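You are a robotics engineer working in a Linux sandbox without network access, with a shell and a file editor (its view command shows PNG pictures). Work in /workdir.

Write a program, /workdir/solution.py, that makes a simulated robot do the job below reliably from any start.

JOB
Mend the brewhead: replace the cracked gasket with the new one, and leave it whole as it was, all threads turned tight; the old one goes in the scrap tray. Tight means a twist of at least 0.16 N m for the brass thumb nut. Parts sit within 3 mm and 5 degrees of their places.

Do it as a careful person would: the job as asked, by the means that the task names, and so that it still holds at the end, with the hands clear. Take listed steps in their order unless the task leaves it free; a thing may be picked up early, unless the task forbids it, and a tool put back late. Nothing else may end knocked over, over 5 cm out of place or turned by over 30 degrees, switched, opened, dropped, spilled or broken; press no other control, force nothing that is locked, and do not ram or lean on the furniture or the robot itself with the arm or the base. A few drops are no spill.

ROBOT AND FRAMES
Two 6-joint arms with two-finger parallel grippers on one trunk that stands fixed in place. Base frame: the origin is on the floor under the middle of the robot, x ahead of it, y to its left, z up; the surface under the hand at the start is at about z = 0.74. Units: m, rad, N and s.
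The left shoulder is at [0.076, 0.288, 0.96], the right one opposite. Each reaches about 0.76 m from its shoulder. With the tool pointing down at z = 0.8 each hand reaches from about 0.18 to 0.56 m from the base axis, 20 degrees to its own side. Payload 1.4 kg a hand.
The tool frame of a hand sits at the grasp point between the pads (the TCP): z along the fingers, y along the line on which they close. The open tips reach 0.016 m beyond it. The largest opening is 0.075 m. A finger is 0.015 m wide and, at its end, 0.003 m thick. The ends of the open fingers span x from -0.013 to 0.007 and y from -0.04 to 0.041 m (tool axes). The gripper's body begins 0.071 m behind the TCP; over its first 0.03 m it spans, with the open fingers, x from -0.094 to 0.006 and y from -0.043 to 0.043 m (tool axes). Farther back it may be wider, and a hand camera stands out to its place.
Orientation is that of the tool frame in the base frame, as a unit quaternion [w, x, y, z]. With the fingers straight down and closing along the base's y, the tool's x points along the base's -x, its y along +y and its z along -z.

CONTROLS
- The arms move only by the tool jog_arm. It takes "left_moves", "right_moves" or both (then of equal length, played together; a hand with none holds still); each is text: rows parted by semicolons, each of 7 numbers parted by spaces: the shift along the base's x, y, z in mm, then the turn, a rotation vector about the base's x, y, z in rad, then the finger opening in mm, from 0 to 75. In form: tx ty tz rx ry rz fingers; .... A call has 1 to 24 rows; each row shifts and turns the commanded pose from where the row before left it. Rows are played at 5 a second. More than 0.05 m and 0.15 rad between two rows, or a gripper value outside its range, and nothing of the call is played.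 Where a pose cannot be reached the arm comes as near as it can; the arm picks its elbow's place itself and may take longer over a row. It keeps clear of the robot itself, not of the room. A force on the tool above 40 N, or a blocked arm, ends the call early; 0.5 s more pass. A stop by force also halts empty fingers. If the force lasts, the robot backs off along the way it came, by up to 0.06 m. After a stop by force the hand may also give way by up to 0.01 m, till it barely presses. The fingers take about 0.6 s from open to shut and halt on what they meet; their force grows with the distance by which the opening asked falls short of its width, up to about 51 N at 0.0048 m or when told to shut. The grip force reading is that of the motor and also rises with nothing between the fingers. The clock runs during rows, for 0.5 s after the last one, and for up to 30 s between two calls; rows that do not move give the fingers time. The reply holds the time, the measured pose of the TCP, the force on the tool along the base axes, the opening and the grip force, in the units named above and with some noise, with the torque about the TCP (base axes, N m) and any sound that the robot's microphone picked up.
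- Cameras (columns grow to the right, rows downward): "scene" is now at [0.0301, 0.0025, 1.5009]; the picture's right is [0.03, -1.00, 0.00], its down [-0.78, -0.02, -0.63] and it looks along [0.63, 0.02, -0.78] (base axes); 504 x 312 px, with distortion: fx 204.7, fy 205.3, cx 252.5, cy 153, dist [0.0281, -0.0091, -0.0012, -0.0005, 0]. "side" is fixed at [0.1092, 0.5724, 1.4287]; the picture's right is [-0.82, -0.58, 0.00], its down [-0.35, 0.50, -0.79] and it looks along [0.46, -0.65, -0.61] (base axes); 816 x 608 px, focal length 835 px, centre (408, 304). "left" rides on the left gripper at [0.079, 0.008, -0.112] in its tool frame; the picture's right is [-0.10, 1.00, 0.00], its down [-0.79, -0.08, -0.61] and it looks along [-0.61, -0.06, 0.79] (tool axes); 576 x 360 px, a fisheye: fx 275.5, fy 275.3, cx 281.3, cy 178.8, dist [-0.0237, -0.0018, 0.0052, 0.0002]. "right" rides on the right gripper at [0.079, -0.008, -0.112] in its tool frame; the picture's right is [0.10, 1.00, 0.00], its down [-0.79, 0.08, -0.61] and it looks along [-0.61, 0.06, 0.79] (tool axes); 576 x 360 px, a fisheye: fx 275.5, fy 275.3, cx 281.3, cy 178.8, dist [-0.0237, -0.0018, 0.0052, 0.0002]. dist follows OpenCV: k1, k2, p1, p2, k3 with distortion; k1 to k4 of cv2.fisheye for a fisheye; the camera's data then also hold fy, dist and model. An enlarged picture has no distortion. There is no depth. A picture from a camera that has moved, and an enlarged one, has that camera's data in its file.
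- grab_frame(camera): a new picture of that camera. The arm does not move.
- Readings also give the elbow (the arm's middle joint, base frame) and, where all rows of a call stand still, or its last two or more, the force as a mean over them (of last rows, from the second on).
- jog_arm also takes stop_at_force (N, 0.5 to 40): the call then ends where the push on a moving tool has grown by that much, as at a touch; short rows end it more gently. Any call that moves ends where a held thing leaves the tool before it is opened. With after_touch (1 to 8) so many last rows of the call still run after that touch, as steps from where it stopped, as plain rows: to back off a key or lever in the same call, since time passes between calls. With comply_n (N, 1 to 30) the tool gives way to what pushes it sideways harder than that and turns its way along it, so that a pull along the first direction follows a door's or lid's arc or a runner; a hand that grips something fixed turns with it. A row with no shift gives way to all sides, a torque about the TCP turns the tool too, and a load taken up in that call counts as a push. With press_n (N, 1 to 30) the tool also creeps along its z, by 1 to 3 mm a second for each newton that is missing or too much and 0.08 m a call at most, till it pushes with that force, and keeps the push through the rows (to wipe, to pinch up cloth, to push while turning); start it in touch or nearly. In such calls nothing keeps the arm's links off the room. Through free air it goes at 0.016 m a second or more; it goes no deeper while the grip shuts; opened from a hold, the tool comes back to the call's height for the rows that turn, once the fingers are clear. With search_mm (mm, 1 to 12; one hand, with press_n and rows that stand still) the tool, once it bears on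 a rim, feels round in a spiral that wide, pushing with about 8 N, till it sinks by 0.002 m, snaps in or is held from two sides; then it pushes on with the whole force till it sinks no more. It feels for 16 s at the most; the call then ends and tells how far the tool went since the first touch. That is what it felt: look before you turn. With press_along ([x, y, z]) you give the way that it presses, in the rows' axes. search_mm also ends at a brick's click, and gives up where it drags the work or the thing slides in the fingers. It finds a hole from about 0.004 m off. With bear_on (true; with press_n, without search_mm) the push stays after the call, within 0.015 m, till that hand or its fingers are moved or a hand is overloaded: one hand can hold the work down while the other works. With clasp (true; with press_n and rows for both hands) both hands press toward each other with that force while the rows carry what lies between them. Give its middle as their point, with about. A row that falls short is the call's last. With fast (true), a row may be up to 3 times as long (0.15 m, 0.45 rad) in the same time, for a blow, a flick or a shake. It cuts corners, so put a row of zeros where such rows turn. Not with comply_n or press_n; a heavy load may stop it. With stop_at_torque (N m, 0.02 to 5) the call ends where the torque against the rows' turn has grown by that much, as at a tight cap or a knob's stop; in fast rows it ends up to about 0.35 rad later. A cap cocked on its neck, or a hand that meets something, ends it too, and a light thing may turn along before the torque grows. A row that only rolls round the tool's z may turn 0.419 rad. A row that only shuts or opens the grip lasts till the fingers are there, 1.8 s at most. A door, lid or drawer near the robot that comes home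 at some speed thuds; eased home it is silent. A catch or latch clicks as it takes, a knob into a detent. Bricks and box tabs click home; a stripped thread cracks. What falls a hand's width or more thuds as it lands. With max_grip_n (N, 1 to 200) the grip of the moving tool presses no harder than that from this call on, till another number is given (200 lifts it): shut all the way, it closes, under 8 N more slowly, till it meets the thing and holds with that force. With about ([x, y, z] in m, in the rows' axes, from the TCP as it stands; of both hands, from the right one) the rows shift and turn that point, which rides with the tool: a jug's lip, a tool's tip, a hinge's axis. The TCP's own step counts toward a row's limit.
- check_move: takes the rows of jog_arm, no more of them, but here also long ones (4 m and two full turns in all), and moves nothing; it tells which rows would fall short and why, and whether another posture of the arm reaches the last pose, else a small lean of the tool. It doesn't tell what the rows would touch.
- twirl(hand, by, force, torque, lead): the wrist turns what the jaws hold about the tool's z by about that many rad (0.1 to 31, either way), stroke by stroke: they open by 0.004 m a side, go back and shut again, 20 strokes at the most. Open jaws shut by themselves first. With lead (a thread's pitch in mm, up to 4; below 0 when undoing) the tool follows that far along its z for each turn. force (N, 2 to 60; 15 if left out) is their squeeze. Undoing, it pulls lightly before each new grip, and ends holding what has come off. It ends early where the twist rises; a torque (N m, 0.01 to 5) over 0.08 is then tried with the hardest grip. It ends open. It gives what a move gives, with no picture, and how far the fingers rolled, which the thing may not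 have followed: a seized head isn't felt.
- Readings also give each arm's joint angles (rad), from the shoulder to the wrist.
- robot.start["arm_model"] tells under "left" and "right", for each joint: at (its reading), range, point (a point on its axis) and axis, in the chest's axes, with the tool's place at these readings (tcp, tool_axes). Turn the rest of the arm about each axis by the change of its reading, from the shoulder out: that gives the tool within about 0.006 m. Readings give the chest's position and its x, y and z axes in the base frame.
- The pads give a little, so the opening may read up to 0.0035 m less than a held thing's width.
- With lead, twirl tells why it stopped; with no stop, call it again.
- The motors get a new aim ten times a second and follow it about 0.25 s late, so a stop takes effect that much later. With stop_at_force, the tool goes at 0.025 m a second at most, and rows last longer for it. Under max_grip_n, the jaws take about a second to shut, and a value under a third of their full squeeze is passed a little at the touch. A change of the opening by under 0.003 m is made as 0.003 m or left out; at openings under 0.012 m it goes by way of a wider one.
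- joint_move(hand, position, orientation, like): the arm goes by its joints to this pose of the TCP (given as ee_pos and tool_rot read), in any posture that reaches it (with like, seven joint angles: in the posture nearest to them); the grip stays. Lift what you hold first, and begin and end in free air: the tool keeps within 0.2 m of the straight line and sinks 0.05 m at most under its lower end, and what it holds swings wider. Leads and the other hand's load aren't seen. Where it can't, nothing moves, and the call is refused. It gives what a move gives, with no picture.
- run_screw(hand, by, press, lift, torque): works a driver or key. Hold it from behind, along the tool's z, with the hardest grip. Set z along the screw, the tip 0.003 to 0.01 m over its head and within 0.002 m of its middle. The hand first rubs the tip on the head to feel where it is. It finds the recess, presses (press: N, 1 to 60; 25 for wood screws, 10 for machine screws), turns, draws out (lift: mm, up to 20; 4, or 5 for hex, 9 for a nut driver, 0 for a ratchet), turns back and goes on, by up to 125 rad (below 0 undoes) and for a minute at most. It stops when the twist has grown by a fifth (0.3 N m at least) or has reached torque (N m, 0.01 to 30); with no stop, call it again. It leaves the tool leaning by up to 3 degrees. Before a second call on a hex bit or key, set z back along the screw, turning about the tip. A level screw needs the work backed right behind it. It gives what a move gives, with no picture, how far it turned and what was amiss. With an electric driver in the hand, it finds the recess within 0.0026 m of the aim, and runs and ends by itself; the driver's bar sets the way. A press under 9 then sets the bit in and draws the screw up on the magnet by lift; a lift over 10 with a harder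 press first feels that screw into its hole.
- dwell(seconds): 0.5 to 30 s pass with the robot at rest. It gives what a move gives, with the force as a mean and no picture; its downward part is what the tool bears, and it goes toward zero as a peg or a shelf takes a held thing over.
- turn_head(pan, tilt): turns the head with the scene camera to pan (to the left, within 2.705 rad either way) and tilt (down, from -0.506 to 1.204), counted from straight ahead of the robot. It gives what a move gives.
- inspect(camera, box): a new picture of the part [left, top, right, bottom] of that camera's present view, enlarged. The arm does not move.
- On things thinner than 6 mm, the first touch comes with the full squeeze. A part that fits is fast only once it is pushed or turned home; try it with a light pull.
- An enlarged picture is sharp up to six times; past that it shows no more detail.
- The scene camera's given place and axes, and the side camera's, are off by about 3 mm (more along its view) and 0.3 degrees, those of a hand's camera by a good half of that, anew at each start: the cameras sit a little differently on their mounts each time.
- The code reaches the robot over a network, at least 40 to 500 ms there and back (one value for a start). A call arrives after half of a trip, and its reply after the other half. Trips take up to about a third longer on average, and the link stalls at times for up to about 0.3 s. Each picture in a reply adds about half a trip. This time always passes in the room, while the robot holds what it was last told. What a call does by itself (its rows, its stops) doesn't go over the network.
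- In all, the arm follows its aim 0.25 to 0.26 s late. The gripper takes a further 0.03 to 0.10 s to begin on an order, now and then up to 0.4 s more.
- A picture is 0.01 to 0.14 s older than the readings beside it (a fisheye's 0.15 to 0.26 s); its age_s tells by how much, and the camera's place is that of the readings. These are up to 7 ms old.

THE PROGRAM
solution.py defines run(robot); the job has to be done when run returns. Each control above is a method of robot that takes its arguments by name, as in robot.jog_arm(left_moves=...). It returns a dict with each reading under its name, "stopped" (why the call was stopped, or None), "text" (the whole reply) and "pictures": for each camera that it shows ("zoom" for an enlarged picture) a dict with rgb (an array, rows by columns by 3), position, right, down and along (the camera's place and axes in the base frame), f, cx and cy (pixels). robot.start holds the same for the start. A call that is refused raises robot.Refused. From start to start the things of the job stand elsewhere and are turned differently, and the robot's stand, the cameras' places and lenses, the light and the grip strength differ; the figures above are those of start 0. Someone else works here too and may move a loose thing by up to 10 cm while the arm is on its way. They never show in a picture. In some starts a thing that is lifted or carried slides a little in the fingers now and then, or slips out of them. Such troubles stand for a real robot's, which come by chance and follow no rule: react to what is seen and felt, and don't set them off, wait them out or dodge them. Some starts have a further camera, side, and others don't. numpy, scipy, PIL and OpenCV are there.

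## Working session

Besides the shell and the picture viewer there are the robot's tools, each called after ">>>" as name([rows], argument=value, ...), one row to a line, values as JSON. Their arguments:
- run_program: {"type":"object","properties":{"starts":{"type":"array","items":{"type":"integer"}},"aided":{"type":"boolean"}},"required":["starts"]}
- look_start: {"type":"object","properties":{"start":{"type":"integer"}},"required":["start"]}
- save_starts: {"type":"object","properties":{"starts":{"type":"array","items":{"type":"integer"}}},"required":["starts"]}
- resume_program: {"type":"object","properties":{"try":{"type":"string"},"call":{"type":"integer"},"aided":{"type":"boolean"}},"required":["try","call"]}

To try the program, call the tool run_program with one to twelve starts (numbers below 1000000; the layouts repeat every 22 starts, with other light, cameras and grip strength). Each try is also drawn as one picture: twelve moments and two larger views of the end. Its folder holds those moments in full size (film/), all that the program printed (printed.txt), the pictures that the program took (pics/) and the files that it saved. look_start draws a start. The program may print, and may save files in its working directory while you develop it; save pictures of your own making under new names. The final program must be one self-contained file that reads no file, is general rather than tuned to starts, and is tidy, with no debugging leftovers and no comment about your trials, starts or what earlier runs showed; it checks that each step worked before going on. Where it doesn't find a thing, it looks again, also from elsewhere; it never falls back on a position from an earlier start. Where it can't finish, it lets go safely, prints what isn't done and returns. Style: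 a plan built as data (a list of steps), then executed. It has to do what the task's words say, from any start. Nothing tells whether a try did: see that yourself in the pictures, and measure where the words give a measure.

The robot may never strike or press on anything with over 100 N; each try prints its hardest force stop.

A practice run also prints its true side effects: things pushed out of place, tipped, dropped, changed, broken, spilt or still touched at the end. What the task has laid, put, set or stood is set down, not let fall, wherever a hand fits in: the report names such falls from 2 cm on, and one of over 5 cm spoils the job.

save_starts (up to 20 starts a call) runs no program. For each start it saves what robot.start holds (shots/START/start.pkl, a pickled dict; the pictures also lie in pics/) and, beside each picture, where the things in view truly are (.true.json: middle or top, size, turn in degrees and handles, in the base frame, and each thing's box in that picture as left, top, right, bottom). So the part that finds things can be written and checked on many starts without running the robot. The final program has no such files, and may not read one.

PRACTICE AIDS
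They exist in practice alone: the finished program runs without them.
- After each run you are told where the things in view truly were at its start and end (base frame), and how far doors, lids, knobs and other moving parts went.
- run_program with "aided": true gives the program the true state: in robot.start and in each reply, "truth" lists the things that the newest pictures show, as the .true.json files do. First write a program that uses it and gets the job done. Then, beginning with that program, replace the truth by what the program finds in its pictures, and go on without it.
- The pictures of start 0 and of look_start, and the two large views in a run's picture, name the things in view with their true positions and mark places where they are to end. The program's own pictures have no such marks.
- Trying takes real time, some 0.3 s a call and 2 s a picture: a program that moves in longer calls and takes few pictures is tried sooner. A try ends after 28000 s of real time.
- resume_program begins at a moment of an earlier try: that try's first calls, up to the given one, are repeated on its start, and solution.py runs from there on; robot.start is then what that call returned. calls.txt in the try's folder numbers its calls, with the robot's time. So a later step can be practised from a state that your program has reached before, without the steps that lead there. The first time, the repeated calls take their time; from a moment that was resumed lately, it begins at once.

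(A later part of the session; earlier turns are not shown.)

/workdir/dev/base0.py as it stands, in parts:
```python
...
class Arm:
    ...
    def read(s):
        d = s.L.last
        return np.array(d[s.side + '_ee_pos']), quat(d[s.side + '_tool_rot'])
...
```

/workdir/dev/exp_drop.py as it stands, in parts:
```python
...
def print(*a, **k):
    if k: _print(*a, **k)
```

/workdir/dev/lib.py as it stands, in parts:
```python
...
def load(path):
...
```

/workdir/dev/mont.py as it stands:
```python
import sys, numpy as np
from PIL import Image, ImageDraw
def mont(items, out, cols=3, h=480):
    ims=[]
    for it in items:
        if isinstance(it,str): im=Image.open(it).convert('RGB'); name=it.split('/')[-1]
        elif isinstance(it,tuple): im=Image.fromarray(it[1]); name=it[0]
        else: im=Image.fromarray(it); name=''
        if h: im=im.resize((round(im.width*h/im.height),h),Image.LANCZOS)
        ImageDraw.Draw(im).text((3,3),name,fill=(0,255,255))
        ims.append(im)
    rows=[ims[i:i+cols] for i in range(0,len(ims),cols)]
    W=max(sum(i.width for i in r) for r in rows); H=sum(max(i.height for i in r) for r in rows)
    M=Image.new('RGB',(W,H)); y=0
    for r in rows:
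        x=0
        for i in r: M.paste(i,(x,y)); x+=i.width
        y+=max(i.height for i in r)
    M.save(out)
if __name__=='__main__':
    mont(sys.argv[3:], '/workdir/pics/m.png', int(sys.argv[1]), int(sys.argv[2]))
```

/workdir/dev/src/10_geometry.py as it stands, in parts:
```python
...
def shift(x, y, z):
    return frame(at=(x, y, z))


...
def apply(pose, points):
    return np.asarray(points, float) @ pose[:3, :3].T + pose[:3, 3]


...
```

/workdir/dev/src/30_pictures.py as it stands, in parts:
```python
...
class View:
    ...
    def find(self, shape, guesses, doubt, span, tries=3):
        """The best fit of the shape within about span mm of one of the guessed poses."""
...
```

```bash
cd /workdir/dev; cat src/60_hands.py
```

```text
# ---------------------------------------------------------------- handling things

HOVER = 24.0
SWINGS = np.arange(-80, 81, 10) * DEG  # headings of a hand, from the arm's own bearing
LEANS = LEAN, 10 * DEG, -5 * DEG, MOST_LEAN
TIPPING_LEANS = MOST_LEAN, LEAST_LEAN, 15 * DEG, -5 * DEG


def cheapest(options, count):
    """The best few of these pairs of an effort and a pose, without the impossible ones."""
    return sorted((option for option in options if option[0] < math.inf), key=lambda option: option[0])[:count]


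def upright_holds(part, bearing, lean):
    """Poses of the tool on a part that stands, in the part's frame."""
    grip, headings = part.grip, bearing + SWINGS - yaw_of(part.pose)
    if part.shape is CLAMP:
        headings = headings[abs(np.cos(headings)) < 0.55]
    return [hand_pose(UP * grip.height, heading, lean) @ shift(0, aside, 0)
            for heading in headings for aside in {grip.aside, -grip.aside}]


def tipping_holds(part, bearing, lean):
    """Poses of the tool on a tumbled part, from which a change of the lean tips it toward its foot."""
    point, axis, headings = apply(part.pose, UP * part.grip.height), part.pose[:3, 2], bearing + SWINGS
    point[2] = max(point[2], part.bottom + 11.5)
    if axis[2] > -0.9:
        headings = [math.atan2(side * axis[1], side * axis[0]) for side in (1, -1) if side * lean < 20 * DEG]
    return [inv(part.pose) @ hand_pose(point, heading, lean) for heading in headings]


class Handler(Bench):
    """Takes parts and sets them down."""

    def other_arm(self, arm):
        return self.arms[arm is self.arms[0]]

    def nearer_arm(self, point):
        return min(self.arms, key=lambda arm: norm((point - arm.stand)[:2]))

    # Getting about

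    def clear_height(self, arm, tool):
        """How high the tool has to be to pass over what stands near it."""
        points = hand_points(arm.width)
        if arm.load:
            points = np.r_[points, apply(arm.grasp, arm.load.shape.corners)]
        points = apply(tool, points)
        rise = self.table + 18 - points[:, 2].min()
        for other in self.others(arm.load):
            corners = apply(other.pose, other.shape.corners)
            low, high = corners.min(0) - 15, corners.max(0) + 15
            near = ((points > low) & (points < high))[:, :2].all(1)
            rise = (high[2] - points[near, 2]).max(initial=rise)
        return tool[2, 3] + rise

    def travel(self, arm, goal, **options):
        """Go up as far as the way needs, across, and down to the goal."""
        start = arm.pose
        count = 2 + int(max(norm((goal - start)[:3, 3]) / 22, abs(heading_of(goal) - heading_of(start)) / 0.14))
        path = [between(start, goal, share) for share in np.linspace(0, 1, count)]
        needs = [self.clear_height(arm, tool) for tool in path]
        heights = [min(max(needs[:i + 2]), max(needs[max(i - 1, 0):])) for i in range(count)]
        path = [raised(tool, max(0, height - tool[2, 3])) for tool, height in zip(path, heights)]
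        arm.move(path[0], *path, path[-1], goal, **options)

    def park(self, arm):
        goal = hand_pose((300, math.copysign(380, arm.stand[1]), self.table + 190), 0, 0)
        if norm((goal - arm.pose)[:3, 3]) > 40:
            self.travel(arm, goal)

    # Looking for things

    def head_turns(self):
        """Take the arms out of the way, and turn the head to one view of the table after another."""
        for pan, tilt in ((0, 1.0), (0.35, 0.9), (-0.35, 1.1)):
            for arm in self.arms:
                self.park(arm)
            self.turn_head(pan, tilt)
            yield

    def scan(self, thing):
        """Find a thing that stands on the table, with the head alone."""
        if not any(self.spot(thing) for _ in self.head_turns()):
            raise Stuck(f"the {thing.name} is nowhere to be seen")

    def haunts(self, part):
        """Groups of places where a lost part may lie, each with the swing of a hand that looks there."""
        last = [(*part.middle[:2], self.table)]
        atop = apply(self.body.pose, [(0, y, z) for y in (-STUD_Y, 0, STUD_Y) for z in (50, 66, 82)])
        beside = apply(self.body.pose, [(x, y, 4) for x in (-55, 0, 55) for y in range(-100, 101, 50)])
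        yield (atop if norm((part.middle - self.body.middle)[:2]) < 80 else last), 0
        for _, swing in zip(self.head_turns(), (0, -65 * DEG, 65 * DEG)):
            for place in self.likely_places(part, 2):
                yield [place], swing / 2
            yield atop, swing
            yield beside, swing

    def search(self, part):
        """Find a part that has fallen or been moved, with the cameras of the hands."""
        best = Match(None)
        for places, swing in self.haunts(part):
            point = np.mean(places, axis=0) + UP * 70
            arm = self.nearer_arm(point)
            self.park(self.other_arm(arm))
            for lean in LEANS:
                outlook = hand_pose(point, arm.bearing(point) + swing, lean)
                outlook[2, 3] = max(outlook[2, 3], self.clear_height(arm, outlook) + 10)
                if arm.reaches(outlook):
                    self.travel(arm, outlook)
                    arm.fingers(OPEN)
                    self.sight(arm)
                    best = max(best, self.fit_anyhow(arm, part, places), key=lambda match: match.score)
                    break
            if best.score > SURE_FIT:
                break
        if not self.accept(part, best):
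            raise Stuck(f"the {part.name} is nowhere to be seen")

    # Choosing how to hold a part

    def effort(self, arm, tool, part):
        """How awkward a pose of the open hand is; infinite if it is out of reach or in something."""
        slack = min(arm.slack(tool), arm.slack(raised(tool, 60)))
        points = apply(tool, hand_points(part.grip.opening))
        if slack < 0.1 or points[:, 2].min() < self.table - 4:
            return math.inf
        points = np.concatenate([points + UP * rise for rise in (3, 15, 30, 45)])
        gaps = np.concatenate([other.shape.distances(apply(inv(other.pose), points), 15)
                               for other in self.others(part)])
        if gaps.min(initial=0) < -0.5:
            return math.inf
        swing = wrap(heading_of(tool) - arm.bearing(tool[:3, 3]))
        return np.exp(-gaps / 4).sum() + 0.5 * swing ** 2 + 5 * max(0.0, 0.4 - slack)

    def best_turn(self, arm, part, hold, place, step):
        """The place, turned by so many steps that the part is set down best, and the effort of that."""
        options = [(turned(place, yaw), abs(wrap(yaw))) for yaw in np.arange(0, 2 * math.pi, step)]
        efforts = [self.effort(arm, goal @ hold, part) + math.sqrt(yaw) for goal, yaw in options]
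        return options[int(np.argmin(efforts))][0], min(efforts)

    def best_hold(self, arm, part, lean, place=None):
        """The handiest pose of the tool on the part, for taking it to the place; None if there is none."""
        holds = (tipping_holds if part.tumbled else upright_holds)(part, arm.bearing(part.middle), lean)
        options = cheapest([(self.effort(arm, part.pose @ hold, part), hold) for hold in holds], 16)
        if options:
            self.park(self.other_arm(arm))
        if place is not None:
            options = [(effort + self.best_turn(arm, part, hold, place, part.shape.period or 10 * DEG)[1], hold)
                       for effort, hold in options]
        return next((hold for _, hold in cheapest(options, 6) if arm.reaches(part.pose @ hold)), None)

    # Taking

    def straddle(self, arm, part, hold):
        """Bring the open fingers down round the part, which is looked at on the way."""
        self.park(self.other_arm(arm))
        self.travel(arm, raised(part.pose @ hold, HOVER), opening=part.grip.opening)
        self.sight(arm)
        expected = part.middle
        seen = self.see(arm, part, 20)
        if not seen:
            self.search(part)
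        if not seen or norm(part.middle - expected) > 12:
            raise Mishap(f"the {part.name} was not where it was expected")
        arm.trim(raised(part.pose @ hold, HOVER), within=1.0)
        if not arm.sink(part.pose @ hold) and (arm.pose - part.pose @ hold)[2, 3] > 2:
            raise Mishap(f"the fingers met something above the {part.name}")

    def lift(self, arm, height):
        arm.push(UP * (height + 10), pace=6)
        self.check_hold(arm)

    def pick_up(self, arm, part, hold):
        self.straddle(arm, part, hold)
        arm.fingers(0, max_grip_n=part.grip.squeeze)
        if abs(arm.width - part.grip.width) > 5.5:
            arm.fingers(part.grip.opening)
            raise Mishap(f"the fingers have missed the {part.name}")
        arm.load, arm.grasp = part, inv(arm.pose) @ part.pose
        self.check_hold(arm)
        self.lift(arm, 12 + part.mouth * (part.bottom > self.table + 20))

    def bring_near(self, arm, part):
        """Shift the part, with whichever hand gets at it, to where this arm can take it well."""
        holder = next((hand for hand in self.arms if hand.load is part), None)
        if holder is None:
            leans = TIPPING_LEANS if part.tumbled else LEANS
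            holds = ((hand, self.best_hold(hand, part, lean)) for lean in leans for hand in (arm, self.other_arm(arm)))
            holder, hold = next((option for option in holds if option[1] is not None), (None, None))
            if holder is None:
                raise Stuck(f"no hand can get at the {part.name}")
            self.pick_up(holder, part, hold)
        self.lay_down(holder, arm)

    def take(self, arm, part, place):
        """Get the part into this hand, and tell in which pose it can go to the place."""
        for _ in range(8):
            if not part.tumbled and not any(hand.load for hand in self.arms):
                hold = self.best_hold(arm, part, LEAN, place)
                if hold is not None:
                    self.pick_up(arm, part, hold)
            if arm.load is part:
                goal, effort = self.best_turn(arm, part, inv(arm.grasp), place, part.shape.period or 5 * DEG)
                if effort < math.inf:
                    return goal
            self.bring_near(arm, part)
        raise Stuck(f"the {part.name} cannot be held so that it goes to its place")

    # Setting down

    def lower(self, arm, goal, mouth=0.0):
        """Bring the held part over the goal, and down until it bears on something."""
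        self.travel(arm, raised(goal, mouth + HOVER) @ inv(arm.grasp))
        self.sight(arm)
        self.check_hold(arm)
        arm.trim(raised(goal, mouth + HOVER) @ inv(arm.grasp), within=1.0 if mouth else 2.0)
        if mouth:
            arm.sink(raised(goal, mouth + 6) @ inv(arm.grasp))
            self.sight(arm)
            self.check_hold(arm)
            arm.trim(raised(goal, mouth + 5) @ inv(arm.grasp), within=0.4)
        arm.sink(raised(goal, -8) @ inv(arm.grasp), pace=3 if mouth else 5)
        self.check_hold(arm)

    def release(self, arm):
        """Let go of the held part, rise, and see where it has come to rest."""
        part = arm.load
        arm.ease()
        arm.loosen()
        arm.load = None
        arm.push(UP * (HOVER + 8), pace=10)
        self.sight(arm)
        if tilt_of(part.pose) > 8 * DEG or not self.see(arm, part):
            self.search(part)

    def lay_down(self, arm, taker):
        """Set the held part on a bare piece of the table that the taker reaches well, too."""
        part = arm.load
        room = cv2.distanceTransform((~self.clutter).astype(np.uint8), cv2.DIST_L2, 5) * CELL
        for other in self.others(part):
            room = np.minimum(room, norm(WORKTOP - other.middle[:2], axis=2) - other.shape.radius)
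        lacks = [part.shape.radius + 42 - room, 345 - WORKTOP[..., 0]]
        for hand in self.arms:
            distance = norm(WORKTOP - hand.stand[:2], axis=2)
            lacks.append(abs(distance - 390) - 70 if hand in (arm, taker) else 540 - distance)
        between_arms = self.body.middle[1] if arm is taker else (arm.stand[1] + taker.stand[1]) / 2
        cost = norm(WORKTOP - (400, between_arms), axis=2) + 10 * np.maximum(0, lacks).sum(0)
        lean = math.atan2(-arm.grasp[0, 2], -arm.grasp[2, 2])  # with which the part would stand upright
        turn = self.body.pose[:3, :3] @ rotation(arm.grasp[1, :3] * (lean - np.clip(lean, LEAST_LEAN, MOST_LEAN)))
        for _ in range(30):
            spot = WORKTOP[np.unravel_index(cost.argmin(), cost.shape)]
            nearby = norm(WORKTOP - spot, axis=2) < 30
            place = part.shape.resting(turn, (*spot, self.table))
            goal, effort = self.best_turn(arm, part, inv(arm.grasp), place, 15 * DEG)
            if effort < math.inf and arm.reaches(goal @ inv(arm.grasp)):
                break
            cost[nearby] = math.inf
        else:
            raise Stuck(f"there is no room for the {part.name}")
        self.lower(arm, goal)
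        if part.bottom > self.table + 6:
            self.clutter |= nearby
            raise Mishap(f"something lies where the {part.name} was to go")
        if part.shape is SCREEN and part.tumbled:  # it stands on its rim, and is rolled on over it
            arm.push(-24 * part.pose[:3, 2] - 12 * UP, pace=3, opening=0, max_grip_n=6)
        self.release(arm)

    # After a mishap

    def recover(self):
        """Take the hands out of whatever they are in, and find what they have lost."""
        for arm in self.arms:
            lost = None
            if arm.load:
                arm.fingers(0)
                if arm.width < 3:
                    lost, arm.load = arm.load, None
                    lost.pose = arm.pose @ arm.grasp
            elif arm.opening == 0:
                arm.loosen()
            rise = self.clear_height(arm, arm.pose) - arm.pose[2, 3]
            if rise > 0:
                arm.push(UP * (rise + 8), pace=8)
            if lost:
                self.search(lost)

    def let_go(self):
        """Set down what is still held, and take the hands away."""
        with suppress(Stuck, Mishap, self.robot.Refused):
            self.recover()
        for arm in self.arms:
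            with suppress(Stuck, Mishap, self.robot.Refused):
                if arm.load:
                    self.lay_down(arm, arm)
            with suppress(Mishap, self.robot.Refused):
                self.park(arm)
```

```bash
cd /workdir/dev; cat src/70_job.py
```

```text
# ---------------------------------------------------------------- the job

PITCH = 1.25  # of the studs' thread
THREAD = 7.5  # how far above its seat a nut leaves the thread
PULL = 18.0  # how far the commanded pose rises to try whether a nut is free
BACKLASH = 9.0  # how far the commanded pose may turn back before the tool follows
TIGHT = 0.34  # N m; about twice what the job asks for, since the reading is rough
UNDO, DO_UP = 1, -1


class Job(Handler):
    """The steps of the plan. Each can be begun again after a mishap."""

    idle_twist = 0.1  # N m, as read while a nut runs freely down its thread

    @property
    def worker(self):
        return self.nearer_arm(self.body.middle)

    def height(self, part):
        """How far above its seat the part is."""
        return (part.pose - self.seat(part))[2, 3]

    def lines_up(self, part, up_to):
        """Whether the part stands straight over its seat, and no more than so far above it."""
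        aside = norm((part.pose - self.seat(part))[:2, 3])
        return aside < 3 and tilt_of(part.pose) < 4.5 * DEG and -3 < self.height(part) < up_to

    def survey(self, body, *loose):
        self.scan(body)
        self.table = body.pose[2, 3]
        for thing in self.things.values():
            if thing.seat and thing not in loose:
                thing.pose = self.seat(thing)
        for thing in loose:
            self.scan(thing)
        self.clutter = self.plan_view(self.screens(None))[1]

    def gauge_arms(self):
        """Show each hand's camera its own fingertips, and the brewhead from several sides."""
        for arm in (self.other_arm(self.worker), self.worker):
            self.park(self.other_arm(arm))
            arm.find_own_fingertips()
            middle = self.body.pose[:3, 3]
            bearing = arm.bearing(middle)
            short = max(50.0, norm((middle - arm.stand)[:2]) - 480)
            for swing, height in ((0, 150), (-35, 135), (35, 135)):
                point = apply(level(middle, bearing), (-short, -swing, height))
                self.travel(arm, hand_pose(point, bearing + swing * DEG))
                self.sight(arm)
            if len(arm.sightings) < 2:
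                raise Mishap(f"the {arm.side} hand's camera does not find the brewhead")

    # Thumb nuts

    def stance(self, nut, heading):
        """The tool's pose with the fingers round a nut on its stud."""
        return hand_pose(apply(self.seat(nut), UP * (self.height(nut) + nut.grip.height)), heading)

    def sweep(self, nut, way):
        """The headings between which the hand turns a nut this way."""
        arm, top = self.worker, apply(self.seat(nut), UP * NUT.height)
        bearing, half = arm.bearing(top), 58 * DEG
        while half > 15 * DEG and min(arm.slack(hand_pose(top, bearing + side * half)) for side in (1, -1)) < 0.2:
            half -= 4 * DEG
        return bearing - way * half, bearing + way * half

    def helix(self, nut, end, step=0.146):
        """Poses that lead the hand, with the push that it has now, along the thread to a heading."""
        arm, stud = self.worker, self.seat(nut)
        start, angle = inv(stud) @ raised(arm.pose, -arm.lag[2]), end - heading_of(arm.pose)
        turns = np.linspace(0, angle, math.ceil(abs(angle) / step) + 1)[1:]
        return [stud @ level(UP * turn * PITCH / (2 * math.pi), turn) @ start for turn in turns]

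    def reach_nut(self, nut, way):
        """Put the open fingers round the nut, ready for a stroke."""
        heading = self.sweep(nut, way)[0] - yaw_of(nut.pose)
        self.straddle(self.worker, nut, hand_pose(UP * nut.grip.height, heading))
        self.sight(self.worker)

    def strokes(self, nut, way, count):
        """Yield the heading at which each stroke ends. After each, go back and look at the nut."""
        arm, (start, end) = self.worker, self.sweep(nut, way)
        lag = arm.trail[:3]
        for _ in range(count):
            yield end
            if abs(arm.width - nut.grip.width) > 5:
                raise Mishap(f"the fingers have lost the {nut.name}")
            headings = np.linspace(end, start, math.ceil(abs(end - start) / 0.146) + 1)[1:]
            path = [raised(self.stance(nut, heading), BACKLASH - lag[2]) for heading in headings]
            arm.move(*path, shift(*-lag) @ self.stance(nut, start), opening=nut.grip.opening)
            if not self.see(arm, nut, 5) or not self.lines_up(nut, THREAD + 3):
                raise Mishap(f"the {nut.name} is not on its stud")
            arm.sink(raised(self.stance(nut, start), 3))
            lag = (lag + arm.lag[:3]) / 2

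    def leave_nut(self, nut):
        arm = self.worker
        arm.fingers(nut.grip.opening)
        arm.push(UP * (HOVER + 8), pace=10)
        self.sight(arm)
        if not self.see(arm, nut, 5) or not self.lines_up(nut, 2):
            raise Mishap(f"the {nut.name} is not down on the clamp plate")

    def unscrew(self, nut):
        arm = self.worker
        if arm.load is nut or not self.lines_up(nut, THREAD + 3):
            return
        start, end = self.sweep(nut, UNDO)
        for heading in (end, (start + end) / 2):
            self.travel(arm, raised(self.stance(nut, heading), HOVER))
            self.sight(arm)
        self.reach_nut(nut, UNDO)
        for count, end in enumerate(self.strokes(nut, UNDO, 60)):
            arm.move(*self.helix(nut, end), opening=0, max_grip_n=nut.grip.squeeze)
            if self.height(nut) > THREAD - 1.5 or count > 20:
                before = arm.pose
                arm.push(UP * PULL, rest=1)
                if (arm.pose - before)[2, 3] > 4.5:
                    arm.load, arm.grasp = nut, inv(before) @ nut.pose
                    return self.lift(arm, 8)
        raise Stuck(f"the {nut.name} does not come off")

    def screw_on(self, nut):
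        """Start the nut on its thread, and run it down until it meets the clamp plate."""
        arm = self.worker
        if arm.load is nut or not self.lines_up(nut, THREAD + 1.5):
            place = raised(self.seat(nut), THREAD)
            self.take(arm, nut, place)
            yaw = self.sweep(nut, DO_UP)[0] - heading_of(place @ inv(arm.grasp))
            self.insert(arm, turned(place, yaw), nut.mouth - THREAD)
            arm.load = None
        else:
            self.reach_nut(nut, DO_UP)
        for count, end in enumerate(self.strokes(nut, DO_UP, 60)):
            if count > 12 and self.height(nut) > THREAD - 1.5:
                break
            arm.move(*self.helix(nut, end), opening=0, max_grip_n=20 if count > 3 else 10, stop_at_torque=0.15)
            if arm.stopped or arm.twist > self.idle_twist + 0.15:
                return self.leave_nut(nut)
            self.idle_twist += 0.2 * (arm.twist - self.idle_twist)
        self.unscrew(nut)
        raise Mishap(f"the {nut.name} does not run down its thread")

    def tighten(self, nut):
        arm = self.worker
        self.reach_nut(nut, DO_UP)
        for end in self.strokes(nut, DO_UP, 8):
            arm.fingers(0, max_grip_n=200)
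            for pose in self.helix(nut, end, 2.5 * DEG):
                arm.move(pose)
                if arm.twist > self.idle_twist + TIGHT:
                    return self.leave_nut(nut)
        raise Stuck(f"the {nut.name} does not get tight")

    # The other parts

    def lay_aside(self, part):
        self.bring_near(self.worker, part)

    def scrap(self, part):
        arm, tray = self.nearer_arm(self.tray.middle), self.tray
        self.take(arm, part, raised(tray.pose, 4))
        self.travel(arm, hand_pose(tray.middle + UP * 50, arm.bearing(tray.middle)))
        self.sight(arm)
        if not self.see(arm, tray, 25):
            self.scan(tray)
            raise Mishap("the scrap tray was not where it was expected")
        self.lower(arm, self.take(arm, part, raised(tray.pose, 4)))
        self.release(arm)
        if norm(part.middle - tray.middle) > 25:
            raise Mishap(f"the {part.name} does not lie in the scrap tray")

    def insert(self, arm, goal, mouth):
        """Lower the held part onto what it fits on; where it catches, wiggle it or aim anew."""
        part = arm.load
        self.lower(arm, goal, mouth)
        for attempt in range(8):
            if (part.pose - goal)[2, 3] < 1.8 and tilt_of(part.pose) < 4 * DEG:
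                return
            if attempt % 2:
                arm.ease(-BACKLASH - 6)
                self.sight(arm)
                self.check_hold(arm)
                arm.trim(raised(goal, (part.pose - goal)[2, 3]) @ inv(arm.grasp), within=0.4)
            else:
                arm.wiggle()
            arm.sink(raised(goal, -8) @ inv(arm.grasp), pace=3)
            self.check_hold(arm)
        self.lift(arm, mouth + 12)
        self.lay_down(arm, arm)
        raise Mishap(f"the {part.name} does not go into its place")

    def fit_part(self, part):
        arm = self.worker
        self.insert(arm, self.take(arm, part, self.seat(part)), part.mouth)
        self.release(arm)
        if not self.lines_up(part, 2.5):
            raise Mishap(f"the {part.name} does not sit in its place")

    def stand_back(self):
        for arm in self.arms:
            self.park(arm)


PLAN = [
    ("find the brewhead, the new gasket and the tray", Job.survey, "brewhead", "new gasket", "scrap tray"),
    ("gauge the arms on the brewhead", Job.gauge_arms),
    ("undo the first thumb nut", Job.unscrew, "first thumb nut"),
    ("lay the first thumb nut aside", Job.lay_aside, "first thumb nut"),
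    ("undo the second thumb nut", Job.unscrew, "second thumb nut"),
    ("lay the second thumb nut aside", Job.lay_aside, "second thumb nut"),
    ("take off the clamp plate", Job.lay_aside, "clamp plate"),
    ("take off the shower screen", Job.lay_aside, "shower screen"),
    ("put the cracked gasket in the scrap tray", Job.scrap, "cracked gasket"),
    ("fit the new gasket", Job.fit_part, "new gasket"),
    ("put the shower screen back", Job.fit_part, "shower screen"),
    ("put the clamp plate back", Job.fit_part, "clamp plate"),
    ("screw on the first thumb nut", Job.screw_on, "first thumb nut"),
    ("screw on the second thumb nut", Job.screw_on, "second thumb nut"),
    ("tighten the first thumb nut", Job.tighten, "first thumb nut"),
    ("tighten the second thumb nut", Job.tighten, "second thumb nut"),
    ("take the hands clear", Job.stand_back),
]


def carry_out(job, step, tries=8):
    """Do a step of the plan; after a mishap, get clear and begin it again."""
    words, action, *names = step
    for attempt in range(tries):
        try:
            if attempt:
                job.recover()
            return action(job, *(job.things[name] for name in names))
        except Mishap as mishap:
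            print(f"Trying to {words}: {mishap}.")
    raise Stuck(f"{tries} tries have failed")


def run(robot):
    job = Job(robot)
    for done, step in enumerate(PLAN):
        try:
            carry_out(job, step)
        except (Stuck, robot.Refused) as reason:
            job.let_go()
            print(f"Stopped: {reason}. Not done: " + "; ".join(words for words, *_ in PLAN[done:]) + ".")
            return
    print("The brewhead is mended, and the cracked gasket lies in the scrap tray.")
```

```bash
cd /workdir/dev; ls; cat build.py; cat debug.py 2>/dev/null; cat lib.py; cat exp_drop.py; cat sum.sh; cat drops.py; cat off.py
```

```text
base0.py
build.py
calls.py
drops.py
exp1.py
exp2.py
exp3.py
exp4.py
exp_check.py
exp_drop.py
exp_tight.py
geo.py
geo2.py
geo3.py
hooks.py
kin1.py
kin2.py
lag.py
lib.py
mkarm0.py
mont.py
n.sh
off.py
only_survey.py
src
src_010
state1.py
strokes.py
sub.py
sum.sh
views2.pkl
"""build.py [clean] [resume RUN STEP] [extra files...]"""
import sys, glob, pickle, zlib, base64
a=sys.argv[1:]
src=''.join(open(f).read() for f in sorted(glob.glob('/workdir/dev/src/*.py')))
if a[:1]!=['clean']:
    src+=open('/workdir/dev/hooks.py').read()
    if a[:1]==['resume']:
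        raw=open('/workdir/runs/%s/state%02d.pkl'%(a[1],int(a[2])),'rb').read(); st=pickle.loads(raw)
        src+='resume_from(%r)\n'%base64.b64encode(zlib.compress(raw)).decode(); print('resume',a[1],'call',st['call'],st['step']); a=a[3:]
    for f in a: src+=open(f).read()
open('/workdir/solution.py','w').write(src); compile(src,'s','exec'); print(src.count('\n'),'lines')
import glob, pickle, sys, os
sys.path.insert(0,'/workdir/dev')
from mont import mont
exec(''.join(open(f).read() for f in sorted(glob.glob('/workdir/dev/src/*.py'))))
_h=open('/workdir/dev/hooks.py').read()
exec(_h[:_h.index('_find = View.find')])
def load(path):
    d=pickle.load(open(path,'rb'))
    v=View.__new__(View); v.rgb=d['rgb'].astype(np.float32); v.f=d['f']; v.centre=d['centre']; v.per_mm=d['per_mm']; v.camera=d['camera']
    v.size=np.array(v.rgb.shape[1::-1]); v.image=cv2.GaussianBlur(v.rgb,(0,0),0.8)@View.CHANNELS; v.ridges=None
    sc=[]
    for s,p in d['screens']:
        if isinstance(s,str): sc.append((globals()[s],p))
        else:
            sh=Shape(); sh.solids=s; sc.append((sh,p))
    v.screens=sc
    return v,d
def rectify(v, pose, z, hx, hy, k=8):
    ys,xs=np.meshgrid(np.arange(hy,-hy,-1/k),np.arange(hx,-hx,-1/k))
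    pts=np.c_[xs.ravel(),ys.ravel(),np.full(xs.size,z)]
    px=v.pixels(apply(pose,pts)).reshape(*xs.shape,2).astype(np.float32)
    return np.clip(cv2.remap(v.rgb,px,None,cv2.INTER_CUBIC),0,255).astype(np.uint8)
import random
def fetch(job, part): job.take(job.worker, part, job.seat(part))
Job.fetch = fetch
def drop(self, name, kind):
    arm = self.worker; rnd = random.Random(int(self.body.pose[0, 3] * 1000) + _Dev.n); part = self.things[name]
    _carry(self, ('fetch', fetch, name))
    if kind == 'flip':
        self.lay_down(arm, arm)
        hold = next(h for h in (self.best_hold(arm, part, l * DEG) for l in (-33, -20, -5)) if h is not None)
        self.pick_up(arm, part, hold); arm.push(UP * 120)
        p = (480, 300, self.table + 170); b = arm.bearing(p)
        self.travel(arm, hand_pose(p, b, 30 * DEG)); arm.move(hand_pose(p, b, 100 * DEG))
    else:
        goal = shift(-rnd.uniform(0, 60), rnd.uniform(-15, 15), part.mouth + 20) @ self.seat(part)
        goal[2, 3] = max(goal[2, 3], self.table + 105)
        self.travel(arm, self.best_turn(arm, part, inv(arm.grasp), goal, part.shape.period or 10 * DEG)[0] @ inv(arm.grasp))
    arm.loosen(); arm.push(UP * 20); note('DROPPED', name, kind)
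    if kind == 'flip': arm.move(hand_pose(p, b, 25 * DEG))
    self.recover()
def drops(self, part):
    try:
        for kind in KINDS[part.name]:
            try: drop(self, part.name, kind)
            except Mishap: self.recover()
        _carry(self, ('fetch', fetch, part.name)); note('FETCHED', state_of(self, part))
        _carry(self, ('aside', Job.lay_aside, part.name))
    except Stuck as e:
        note('FAILED', part.name, repr(e)); self.let_go()
Job.drops = drops
N1, N2, CL, SC, CG, NG = 'first thumb nut', 'second thumb nut', 'clamp plate', 'shower screen', 'cracked gasket', 'new gasket'
KINDS = {N1: ['fall', 'fall'], N2: ['fall'], CL: ['fall', 'fall'], SC: ['fall', 'fall', 'flip'], CG: ['fall', 'fall']}
PLAN[2:] = [('u1', Job.unscrew, N1), ('d1', Job.drops, N1), ('u2', Job.unscrew, N2), ('d2', Job.drops, N2), ('d3', Job.drops, CL), ('d4', Job.drops, SC), ('d5', Job.drops, CG)]
_print = print
def print(*a, **k):
    if k: _print(*a, **k)
#!/bin/bash
# sum.sh RUNPREFIX : mishaps, weak fits and the outcome of each try
for d in $(ls -dv /workdir/runs/$1_start*); do r=$(basename $d); echo "== $r $(tail -1 $d/notes.txt | cut -d']' -f1)] $(tail -1 $d/printed.txt | cut -c1-60)"; /workdir/dev/n.sh $r | grep 'MISHAP\|FAILED\|see False\|FOUND\|spot False\|out of reach' | cut -c1-${2:-130} | head -${3:-8}; done
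import sys,re,glob,subprocess
for d in sorted(glob.glob('/workdir/runs/%s_start*'%sys.argv[1])):
    r=d.split('/')[-1]; out=[]; sc=[]
    for l in subprocess.run(['/workdir/dev/n.sh',r],capture_output=True,text=True).stdout.split('\n'):
        n=l[1:].split(' ')[0]
        m=re.search(r'find f\d+_\d+_(?!BODY)\w+ score ([\d.]+)',l)
        if m: sc.append(m.group(1)[1:])
        if ' see ' in l or ' hold ' in l or ' spot ' in l: sc=[]
        if 'DROPPED' in l: out.append('\n DROP '+l.split('DROPPED ')[1].replace('first ','').replace('second ','').replace(' fall','').replace('shower ','').replace('cracked ','').replace(' plate',''))
        elif 'FOUND' in l:
            m=re.search(r'\[([-\d. ]+)\] y\S+ t([\d.]+) \| ?(.*)',l.split('FOUND')[1]); p=[float(x) for x in m.group(1).split()]
            T=[([int(x) for x in a.split(',')],t) for a,t in re.findall(r'\[([-\d,]+)\] y\S+ t(\d+)',m.group(3))] or [([0,0,0],'?')]
            e,q,t=min((sum((a-b)**2 for a,b in zip(p,q))**.5,q,t) for q,t in T)
            out.append('%s:%s %s t%s/%.0f e%.0f;'%(n,''.join(sc),str(q).replace(' ',''),t,float(m.group(2)),e)); sc=[]
        elif 'MISHAP' in l: out.append('%s M(%s)'%(n,' '.join(l.split('MISHAP ')[1].split('):')[-1].split(';')[0].replace('the ','').split()[:5])))
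        elif 'FAILED' in l: out.append('%s %s FAIL(%s)'%(n,''.join(sc),l.split('Stuck')[-1][2:24]))
        elif 'FETCHED' in l: out.append('OK')
    print('==',r,' '.join(out))
exec(open('/workdir/dev/lib.py').read())
from calls import calls
def job_at(run, step):
    st=pickle.load(open('/workdir/runs/%s/state%02d.pkl'%(run,step),'rb'))
    class R: pass
    r=R(); r.start=dict(st['start'],pictures={a['side']:a['lens'] for a in st['arms']})
    j=Job(r)
    def fill(o,d):
        for k,v in d.items(): setattr(o,k,j.things[v[1]] if isinstance(v,tuple) and len(v)==2 and isinstance(v[0],str) and v[0]=='THING' else v)
    fill(j,st['job'])
    for a,d in zip(j.arms,st['arms']): fill(a,d)
    for n,d in st['things'].items(): fill(j.things[n],d)
    return j
```

```bash
cd /workdir/dev; cat hooks.py; cat n.sh; cat sub.py; df -h /workdir | tail -1; nproc
```

```text
# ---------------------------------------------------------------- development hooks
import pickle as _pk, os as _os, sys as _sys, time as _time
np.set_printoptions(suppress=True, precision=2, linewidth=200)
class _Dev:
    n = 0; t = 0; truth = {}; k = 0; cpu = 0
def note(*a):
    a = [round(float(x), 2) if isinstance(x, (float, np.floating)) else x for x in a]
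    print('[%d %.0fs]' % (_Dev.n, _Dev.t), *a, file=open('notes.txt', 'a'))
def d6(e): return np.r_[e[:3], e[3:] / DEG].round(1)
def desc(p): return '%s yaw %.1f tilt %.1f' % (p[:3, 3].round(1), yaw_of(p) / DEG, tilt_of(p) / DEG)
def truth(word):
    return ' '.join('%s y%s t%s' % ([round(c * 1000) for c in t['centre']], t['yaw'], t['tilt']) for t in _Dev.truth if word in t['name'] and 'centre' in t)
class Spy:
    def __init__(s, r): s.r = r; s.start = r.start; s.Refused = r.Refused
    def __getstate__(s): return {}
    def __setstate__(s, d): pass
    def __getattr__(s, name):
        if name.startswith('__') or name == 'r': raise AttributeError(name)
        def call(**kw):
            out = getattr(s.r, name)(**kw); _Dev.n += 1
            _Dev.t = out.get('time_s', _Dev.t); _Dev.truth = out.get('truth', _Dev.truth)
            _pk.dump((_Dev.n, name, kw, {k: v for k, v in out.items() if k != 'pictures'}), open('calls.pkl', 'ab'))
            odd = [l for l in out['text'].split('\n') if not l.startswith(('time_s', 'left_', 'right_', 'chest', 'head pan', 'left joints', 'right joints', 'taken')) and 'times; it has' not in l]
            if name != 'check_move' and (odd or out['stopped']): note('   REPLY', name, odd, out['stopped'] if not odd else '')
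            return out
        return call
def overlay(view, shape, pose):
    im = np.ascontiguousarray(np.clip(view.rgb, 0, 255).astype(np.uint8))
    z = 2 if im.shape[1] < 300 else 1
    im = cv2.resize(im, None, fx=z, fy=z, interpolation=cv2.INTER_CUBIC)
    pts, tg = view.outline(shape, pose)
    if len(pts):
        px, nr = view.trace(pose, pts, tg); off, w = view.nearest_edges(px, nr, 3)
        for p, o, ww in zip(px, off, w):
            cv2.circle(im, tuple(int(v) for v in np.round(((p + .5) * z - .5) * 16)), 14, (0, 255, 0) if abs(o) < max(1, .33 * view.per_mm) and ww > .1 else (255, 0, 255), -1, cv2.LINE_AA, 4)
    return im
def shape_name(shape):
    return next((k for k, v in globals().items() if v is shape), 'x')
_find = View.find
def _spy_find(self, shape, guesses, doubt, span, tries=3):
    t = _time.process_time()
    m = _find(self, shape, guesses, doubt, span, tries)
    if getattr(_Dev, 'off', False): return m
    _Dev.k += 1; name = 'f%04d_%03d_%s' % (_Dev.n, _Dev.k, shape_name(shape))
    cv2.imwrite(name + '.jpg', overlay(self, shape, m.pose)[..., ::-1])
    _pk.dump(dict(rgb=np.round(self.rgb).astype(np.uint8), f=self.f, centre=self.centre, per_mm=self.per_mm, camera=self.camera, shape=shape_name(shape), guesses=guesses, doubt=doubt, span=span, tries=tries, pose=m.pose, score=m.score, truth=_Dev.truth,
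                  screens=[(shape_name(s) if shape_name(s) != 'x' else s.solids, p) for s, p in self.screens]), open(name + '.pkl', 'wb'))
    note('   find', name, 'score %.2f' % m.score, 'moved', d6(offset(m.pose, guesses[0])), 'sd', None if m.spread is None else np.sqrt(np.diag(m.spread))[:3], '%.1fs' % (_time.process_time() - t))
    return m
View.find = _spy_find



WORD = {'new gasket': 'new', 'cracked gasket': 'cracked', 'shower screen': 'screen', 'clamp plate': 'clamp', 'first thumb nut': 'nut', 'second thumb nut': 'nut', 'scrap tray': 'tray', 'brewhead': 'zzz'}
def state_of(job, t):
    if t.pose is None: return t.name + ' unknown'
    fix = shift(550, 130, 740) @ inv(job.body.pose) if t is not job.body else np.eye(4)
    return '%s %s y%.0f t%.1f | %s' % (t.name, apply(fix, t.middle).round(1), yaw_of(fix @ t.pose) / DEG, tilt_of(t.pose) / DEG, truth(WORD[t.name]))
def wrap_method(cls, name, after):
    inner = getattr(cls, name)
    def outer(self, *a, **k):
        try: out = inner(self, *a, **k)
        except (Mishap, Stuck) as e:
            if not getattr(e, 'told', 0): note('RAISED in', name, repr(e)); e.told = 1
            raise
        text = after(self, out, *a, **k)
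        if text is not None: note(name, *text)
        return out
    setattr(cls, name, outer)
wrap_method(Bench, 'see', lambda s, o, arm, t, *a, **k: (o, state_of(s, t)))
wrap_method(Bench, 'spot', lambda s, o, t, *a, **k: (o, state_of(s, t)))
wrap_method(Handler, 'search', lambda s, o, t, *a, **k: ('FOUND', state_of(s, t)))
wrap_method(Bench, 'likely_places', lambda s, o, t, *a, **k: (t.name, [(round(p[0]), round(p[1])) for p in o]))
wrap_method(Bench, 'check_hold', lambda s, o, arm, *a, **k: ('w', arm.width, state_of(s, arm.load)))
wrap_method(Arm, 'sink', lambda s, o, g, *a, **k: (o, d6(offset(s.pose, g)), 'pressure', s.pressure, 'F', s.force, 'idle', s.idle_force, 'trail', d6(s.trail)))
wrap_method(Arm, 'trim', lambda s, o, g, *a, **k: (d6(offset(s.pose, g)),))
wrap_method(Arm, 'send', lambda s, o, *a, **k: None)
wrap_method(Arm, 'find_own_fingertips', lambda s, o: (o, s.mount[:3, 3] - s.told_mount[:3, 3]))
wrap_method(Handler, 'best_hold', lambda s, o, arm, p, lean, *a, **k: (arm.side, p.name, round(lean / DEG), None if o is None else round(heading_of(p.pose @ o) / DEG)))
wrap_method(Arm, 'reaches', lambda s, o, p: None if o else (o, desc(p)))
_strokes = Job.strokes
def _spy_strokes(self, nut, way, count):
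    a = self.worker
    for end in _strokes(self, nut, way, count):
        miss, lag = offset(a.pose, self.stance(nut, self.sweep(nut, way)[0]))[:3].round(1), a.lag[:3].round(1); z = a.pose[2, 3]
        try: yield end
        finally: note('stroke miss', miss, 'lag', lag, '->', d6(a.lag), 'dz', a.pose[2, 3] - z, 'w', a.width, 'F', a.force, 'T', a.twist)
Job.strokes = _spy_strokes
_leave = Job.leave_nut
def _spy_leave(self, nut):
    a = self.worker; note('leave_nut T', a.twist, 'idle', self.idle_twist, 'lag', d6(a.lag), 'turned', round((self.sweep(nut, DO_UP)[0] - heading_of(a.pose)) / DEG), truth('nut')); return _leave(self, nut)
Job.leave_nut = _spy_leave
def _map(s, o, *a, **k):
    im = np.clip(np.exp(o[0]) * 140, 0, 255).astype(np.uint8)
    cv2.imwrite('map%04d.png' % _Dev.n, np.r_[im, im * ~o[1][..., None]][::-1, ::-1, ::-1])
wrap_method(Bench, 'plan_view', _map)
def _mishap_init(self, text): Exception.__init__(self, text); self.told = 1; note('MISHAP', text)
Mishap.__init__ = _mishap_init
_carry = carry_out
def snapshot(job):
    things = list(job.things.values())
    def flat(d):
        out = {}
        for k, v in d.items():
            if k in ('robot', 'arms', 'things', 'reply', 'cells', 'colours'): continue
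            if isinstance(v, Thing): v = ('THING', v.name)
            if isinstance(v, dict) and 'rgb' in v: v = dict(v, rgb=np.zeros(np.shape(v['rgb'])[:2] + (0,), np.uint8))
            out[k] = v
        return out
    return dict(job=flat(job.__dict__), arms=[flat(a.__dict__) for a in job.arms], things={t.name: {k: v for k, v in t.__dict__.items() if k in ('pose', 'lost')} for t in things})
def carry_out(job, step, *a, **k):
    i = [s[0] for s in PLAN].index(step[0])
    note('==== STEP', i + globals().get('FIRST', 0), step[0])
    _pk.dump(dict(snapshot(job), call=_Dev.n, step=step[0], start={k: v for k, v in job.robot.start.items() if k != 'pictures'}), open('state%02d.pkl' % (i + globals().get('FIRST', 0)), 'wb'))
    step = (step[0], getattr(Job, step[1].__name__), *step[2:])
    try: return _carry(job, step, *a, **k)
    except Exception as e:
        import traceback; note('FAILED', traceback.format_exc()[-1500:] if not isinstance(e, Stuck) else repr(e)); raise
def resume_from(blob):
    import base64, zlib
    st = _pk.loads(zlib.decompress(base64.b64decode(blob)))
    globals()['FIRST'] = [s[0] for s in PLAN].index(st['step'])
    del PLAN[:FIRST]
    init = Job.__init__
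    def new_init(self, robot):
        now = robot.start
        robot.start = dict(st['start'], pictures={a['side']: a['lens'] for a in st['arms']})
        init(self, robot); _Dev.n = st['call']
        def fill(o, d):
            for k, v in d.items(): setattr(o, k, self.things[v[1]] if isinstance(v, tuple) and len(v) == 2 and isinstance(v[0], str) and v[0] == 'THING' else v)
        fill(self, st['job'])
        for a, d in zip(self.arms, st['arms']): fill(a, d)
        for n, d in st['things'].items(): fill(self.things[n], d)
    Job.__init__ = new_init
_run = run
def run(robot):
    _run(Spy(robot))
#!/bin/bash
# n.sh RUN : compact notes
sed 's/ sd \[[^]]*\]//; s/  */ /g; s/ [0-9.]*s$//; s/thumb //; s/check_hold/hold/; s/\[ /[/g; s/ \]/]/g; s/, /,/g' /workdir/runs/$1/notes.txt
def sub(name, a, b):
    import glob
    path = name if '/' in name or name.endswith('.py') else glob.glob('/workdir/dev/src/%s*' % name)[0]
    s = open(path).read(); assert s.count(a) == 1, (path, a, s.count(a)); open(path, 'w').write(s.replace(a, b))
/dev/vda        252G  7.2G   74G   9% /
2
```

```bash
cd /workdir/dev; python3 drops.py 014
```

```text
== 014_start22 
 DROP nut 128:.96 [0,0,0] t?/0 e1006; 
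 DROP nut 154:.93 [0,0,0] t?/0 e1006; OK 171 M(force on tool passed its) 178:.95 [0,0,0] t?/0 e1006; 204 M(force on tool passed its) 208 M(held thing left tool) 215:.97 [0,0,0] t?/0 e1006; 234 M(held thing left tool) 251:.56.89 [0,0,0] t?/0 e869; 
 DROP nut 385:.86 [395,128,748] t180/41 e167; 385  FAIL(no hand can get at the) 
 DROP clamp 423:.42.93 [0,0,0] t?/0 e872; 
 DROP clamp 495:.42.86 [317,264,744] t180/0 e3; OK 525 M(something lies where clamp plate) 
 DROP screen 573:.77 [0,0,0] t?/129 e978; 573  FAIL(no hand can get at the) 574  FAIL(no hand can get at the)
== 014_start25 
 DROP nut 128:.87 [550,176,824] t0/0 e1; 
 DROP nut 152:.91 [550,176,824] t0/0 e1; OK 170 M(held thing left tool) 187:.51.86 [276,125,753] t90/90 e1; 226:.99 [398,122,748] t0/0 e1; 
 DROP nut 313:.76 [398,122,748] t0/41 e163; 322:.77 [398,122,748] t0/41 e164; 322 M(second nut was not where) 331:.78 [398,122,748] t0/44 e162; 331 M(second nut was not where) 340:.76 [398,122,748] t0/41 e164; 340 M(second nut was not where) 349:.72 [398,122,748] t0/95 e164; 349 M(second nut was not where) 358:.78 [398,122,748] t0/89 e163; 358 M(second nut was not where) 367:.76 [398,122,748] t0/41 e164; 367 M(second nut was not where) 367  FAIL(no hand can get at the) 
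 DROP clamp 403:.45.70 [417,98,755] t157/23 e2; 
 DROP clamp 440:.43.77 [430,130,753] t19/19 e0; 453 M(fingers met something above clamp) 470 M(fingers met something above clamp) 485 M(fingers met something above clamp) 499 M(fingers met something above clamp) 514 M(fingers met something above clamp) 530 M(fingers met something above clamp) 542 M(fingers met something above clamp) 553 M(fingers met something above clamp) 553  FAIL(8 tries have failed')) 
 DROP screen 585:.92 [551,130,807] t0/0 e2; 
 DROP screen 612:.74 [483,210,752] t4/126 e113; 612  FAIL(no hand can get at the) 613  FAIL(no hand can get at the)
== 014_start27 
 DROP nut 139:.96 [550,176,824] t0/0 e0; 
 DROP nut 167:.94 [550,176,824] t0/0 e0; OK 185 M(held thing left tool) 202:.52.00 [394,111,748] t0/0 e1; 
 DROP nut 322:.78 [518,185,756] t0/87 e92; 331:.85 [518,185,756] t0/155 e91; 331 M(second nut was not where) 331  FAIL(no hand can get at the) 
 DROP clamp 367:.40.93 [321,139,744] t0/0 e1; 
 DROP clamp 403:.37.81 [482,147,749] t10/8 e1; 414 M(fingers met something above clamp) 425 M(fingers met something above clamp) 437 M(fingers met something above clamp) OK 
 DROP screen 529:.72 [405,-4,751] t180/169 e201; 538:.70 [405,-4,751] t180/170 e200; 538 M(shower screen was not where) 547:.74 [405,-4,751] t180/170 e200; 547 M(shower screen was not where) 556:.71 [405,-4,751] t180/169 e201; 556 M(shower screen was not where) 565:.77 [405,-4,751] t180/170 e201; 565 M(shower screen was not where) 574:.73 [405,-4,751] t180/170 e201; 574 M(shower screen was not where) 583:.76 [405,-4,751] t180/170 e201; 583 M(shower screen was not where) 592:.71 [405,-4,751] t180/170 e201; 592 M(shower screen was not where) 601:.74 [405,-4,751] t180/170 e201; 601 M(shower screen was not where) 601  FAIL(8 tries have failed')) 602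  FAIL(no hand can get at the)
== 014_start28 
 DROP nut 128:.91 [550,176,824] t0/0 e0; 
 DROP nut 153:.93 [550,176,824] t0/0 e0; OK 171 M(held thing left tool) 188:.52.89 [366,128,753] t90/90 e2; 224:.00 [395,129,748] t0/0 e1; 
 DROP nut 311:.74 [395,129,748] t0/17 e167; 324:.76 [395,129,748] t0/40 e162; 324 M(second nut was not where) 333:.70 [395,129,748] t0/84 e166; 333 M(second nut was not where) 333  FAIL(no hand can get at the) 
 DROP clamp 372:.40.70 [481,134,749] t10/9 e0; 372  FAIL(no hand can get at the) 
 DROP screen 400:.90 [542,131,812] t15/15 e2; 
 DROP screen 461:.74 [446,62,751] t0/170 e131; 480:.57.94 [446,62,751] t0/0 e2; 480 M(shower screen was not where) 
 DROP screen flip 619:.14.07.23.51.39.10.18.65.59.26.68 [641,273,751] t180/180 e1; 667:.28.94 [370,162,751] t0/0 e1; OK 
 DROP gasket 724:.68 [432,151,753] t164/44 e174; 724  FAIL(no hand can get at the)
== 014_start32 
 DROP nut 126:.95 [550,176,824] t0/0 e1; 
 DROP nut 152:.95 [550,176,824] t0/0 e0; OK 171 M(held thing left tool) 178:.95 [463,151,748] t0/0 e0; 
 DROP nut 299:.74 [538,281,753] t90/38 e162; 308:.75 [538,281,753] t90/176 e166; 308 M(second nut was not where) 323 M(fingers met something above second) 335 M(fingers met something above second) 350 M(fingers met something above second) 360:.78 [538,281,753] t90/91 e163; 360 M(second nut was not where) 360  FAIL(no hand can get at the) 
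 DROP clamp 396:.43.86 [442,128,744] t180/0 e2; 
 DROP clamp 431:.41.77 [0,0,0] t?/0 e834; OK 
 DROP screen 490:.76 [224,380,751] t0/169 e412; 499:.70 [224,380,751] t0/4 e412; 499 M(shower screen was not where) 508:.70 [224,380,751] t0/169 e411; 508 M(shower screen was not where) 517:.71 [224,380,751] t0/169 e412; 517 M(shower screen was not where) 526:.68 [224,380,751] t0/169 e411; 526 M(shower screen was not where) 535:.68 [224,380,751] t0/169 e411; 535 M(shower screen was not where) 544:.69 [224,380,751] t0/4 e413; 544 M(shower screen was not where) 553:.68 [224,380,751] t0/169 e411; 553 M(shower screen was not where) 562:.70 [224,380,751] t0/169 e411; 562 M(shower screen was not where) 562  FAIL(8 tries have failed')) 563  FAIL(no hand can get at the)
```

```bash
cd /workdir/dev; cat > any1.py <<'E'
exec(open('/workdir/dev/lib.py').read())
import re
WORD={'NUT':'nut','CLAMP':'clamp','SCREEN':'screen','GASKET':'gasket'}
out=[]
for run in sorted(glob.glob('/workdir/runs/014_start*')+glob.glob('/workdir/runs/013_start*')):
    body=pickle.load(open(run+'/state02.pkl','rb'))['things']['brewhead']['pose']; fix=shift(550,130,740)@inv(body)
    for f in sorted(glob.glob(run+'/f*.pkl')):
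        if 'BODY' in f or 'TRAY' in f: continue
        d=pickle.load(open(f,'rb'))
        if d['tries']!=20: continue
        v,d=load(f); shape=globals()[d['shape']]; ms=[]
        ref=v.refine
        def spy(*a): m=ref(*a); ms.append(m); return m
        v.refine=spy; v.find(shape,d['guesses'],d['doubt'],d['span'],20)
        T=[np.array(t['centre'])*1000 for t in d['truth'] if WORD[d['shape']] in t['name'] and 'centre' in t]
        out.append((f,body,[(m.pose,m.score,min([norm(apply(fix@m.pose,shape.middle)-t) for t in T],default=-1)) for m in ms]))
pickle.dump(out,open('any1.pkl','wb')); print(len(out))
E
time python3 any1.py
```

```text
104
real	2m40.247s
user	2m38.256s
sys	0m0.778s
```

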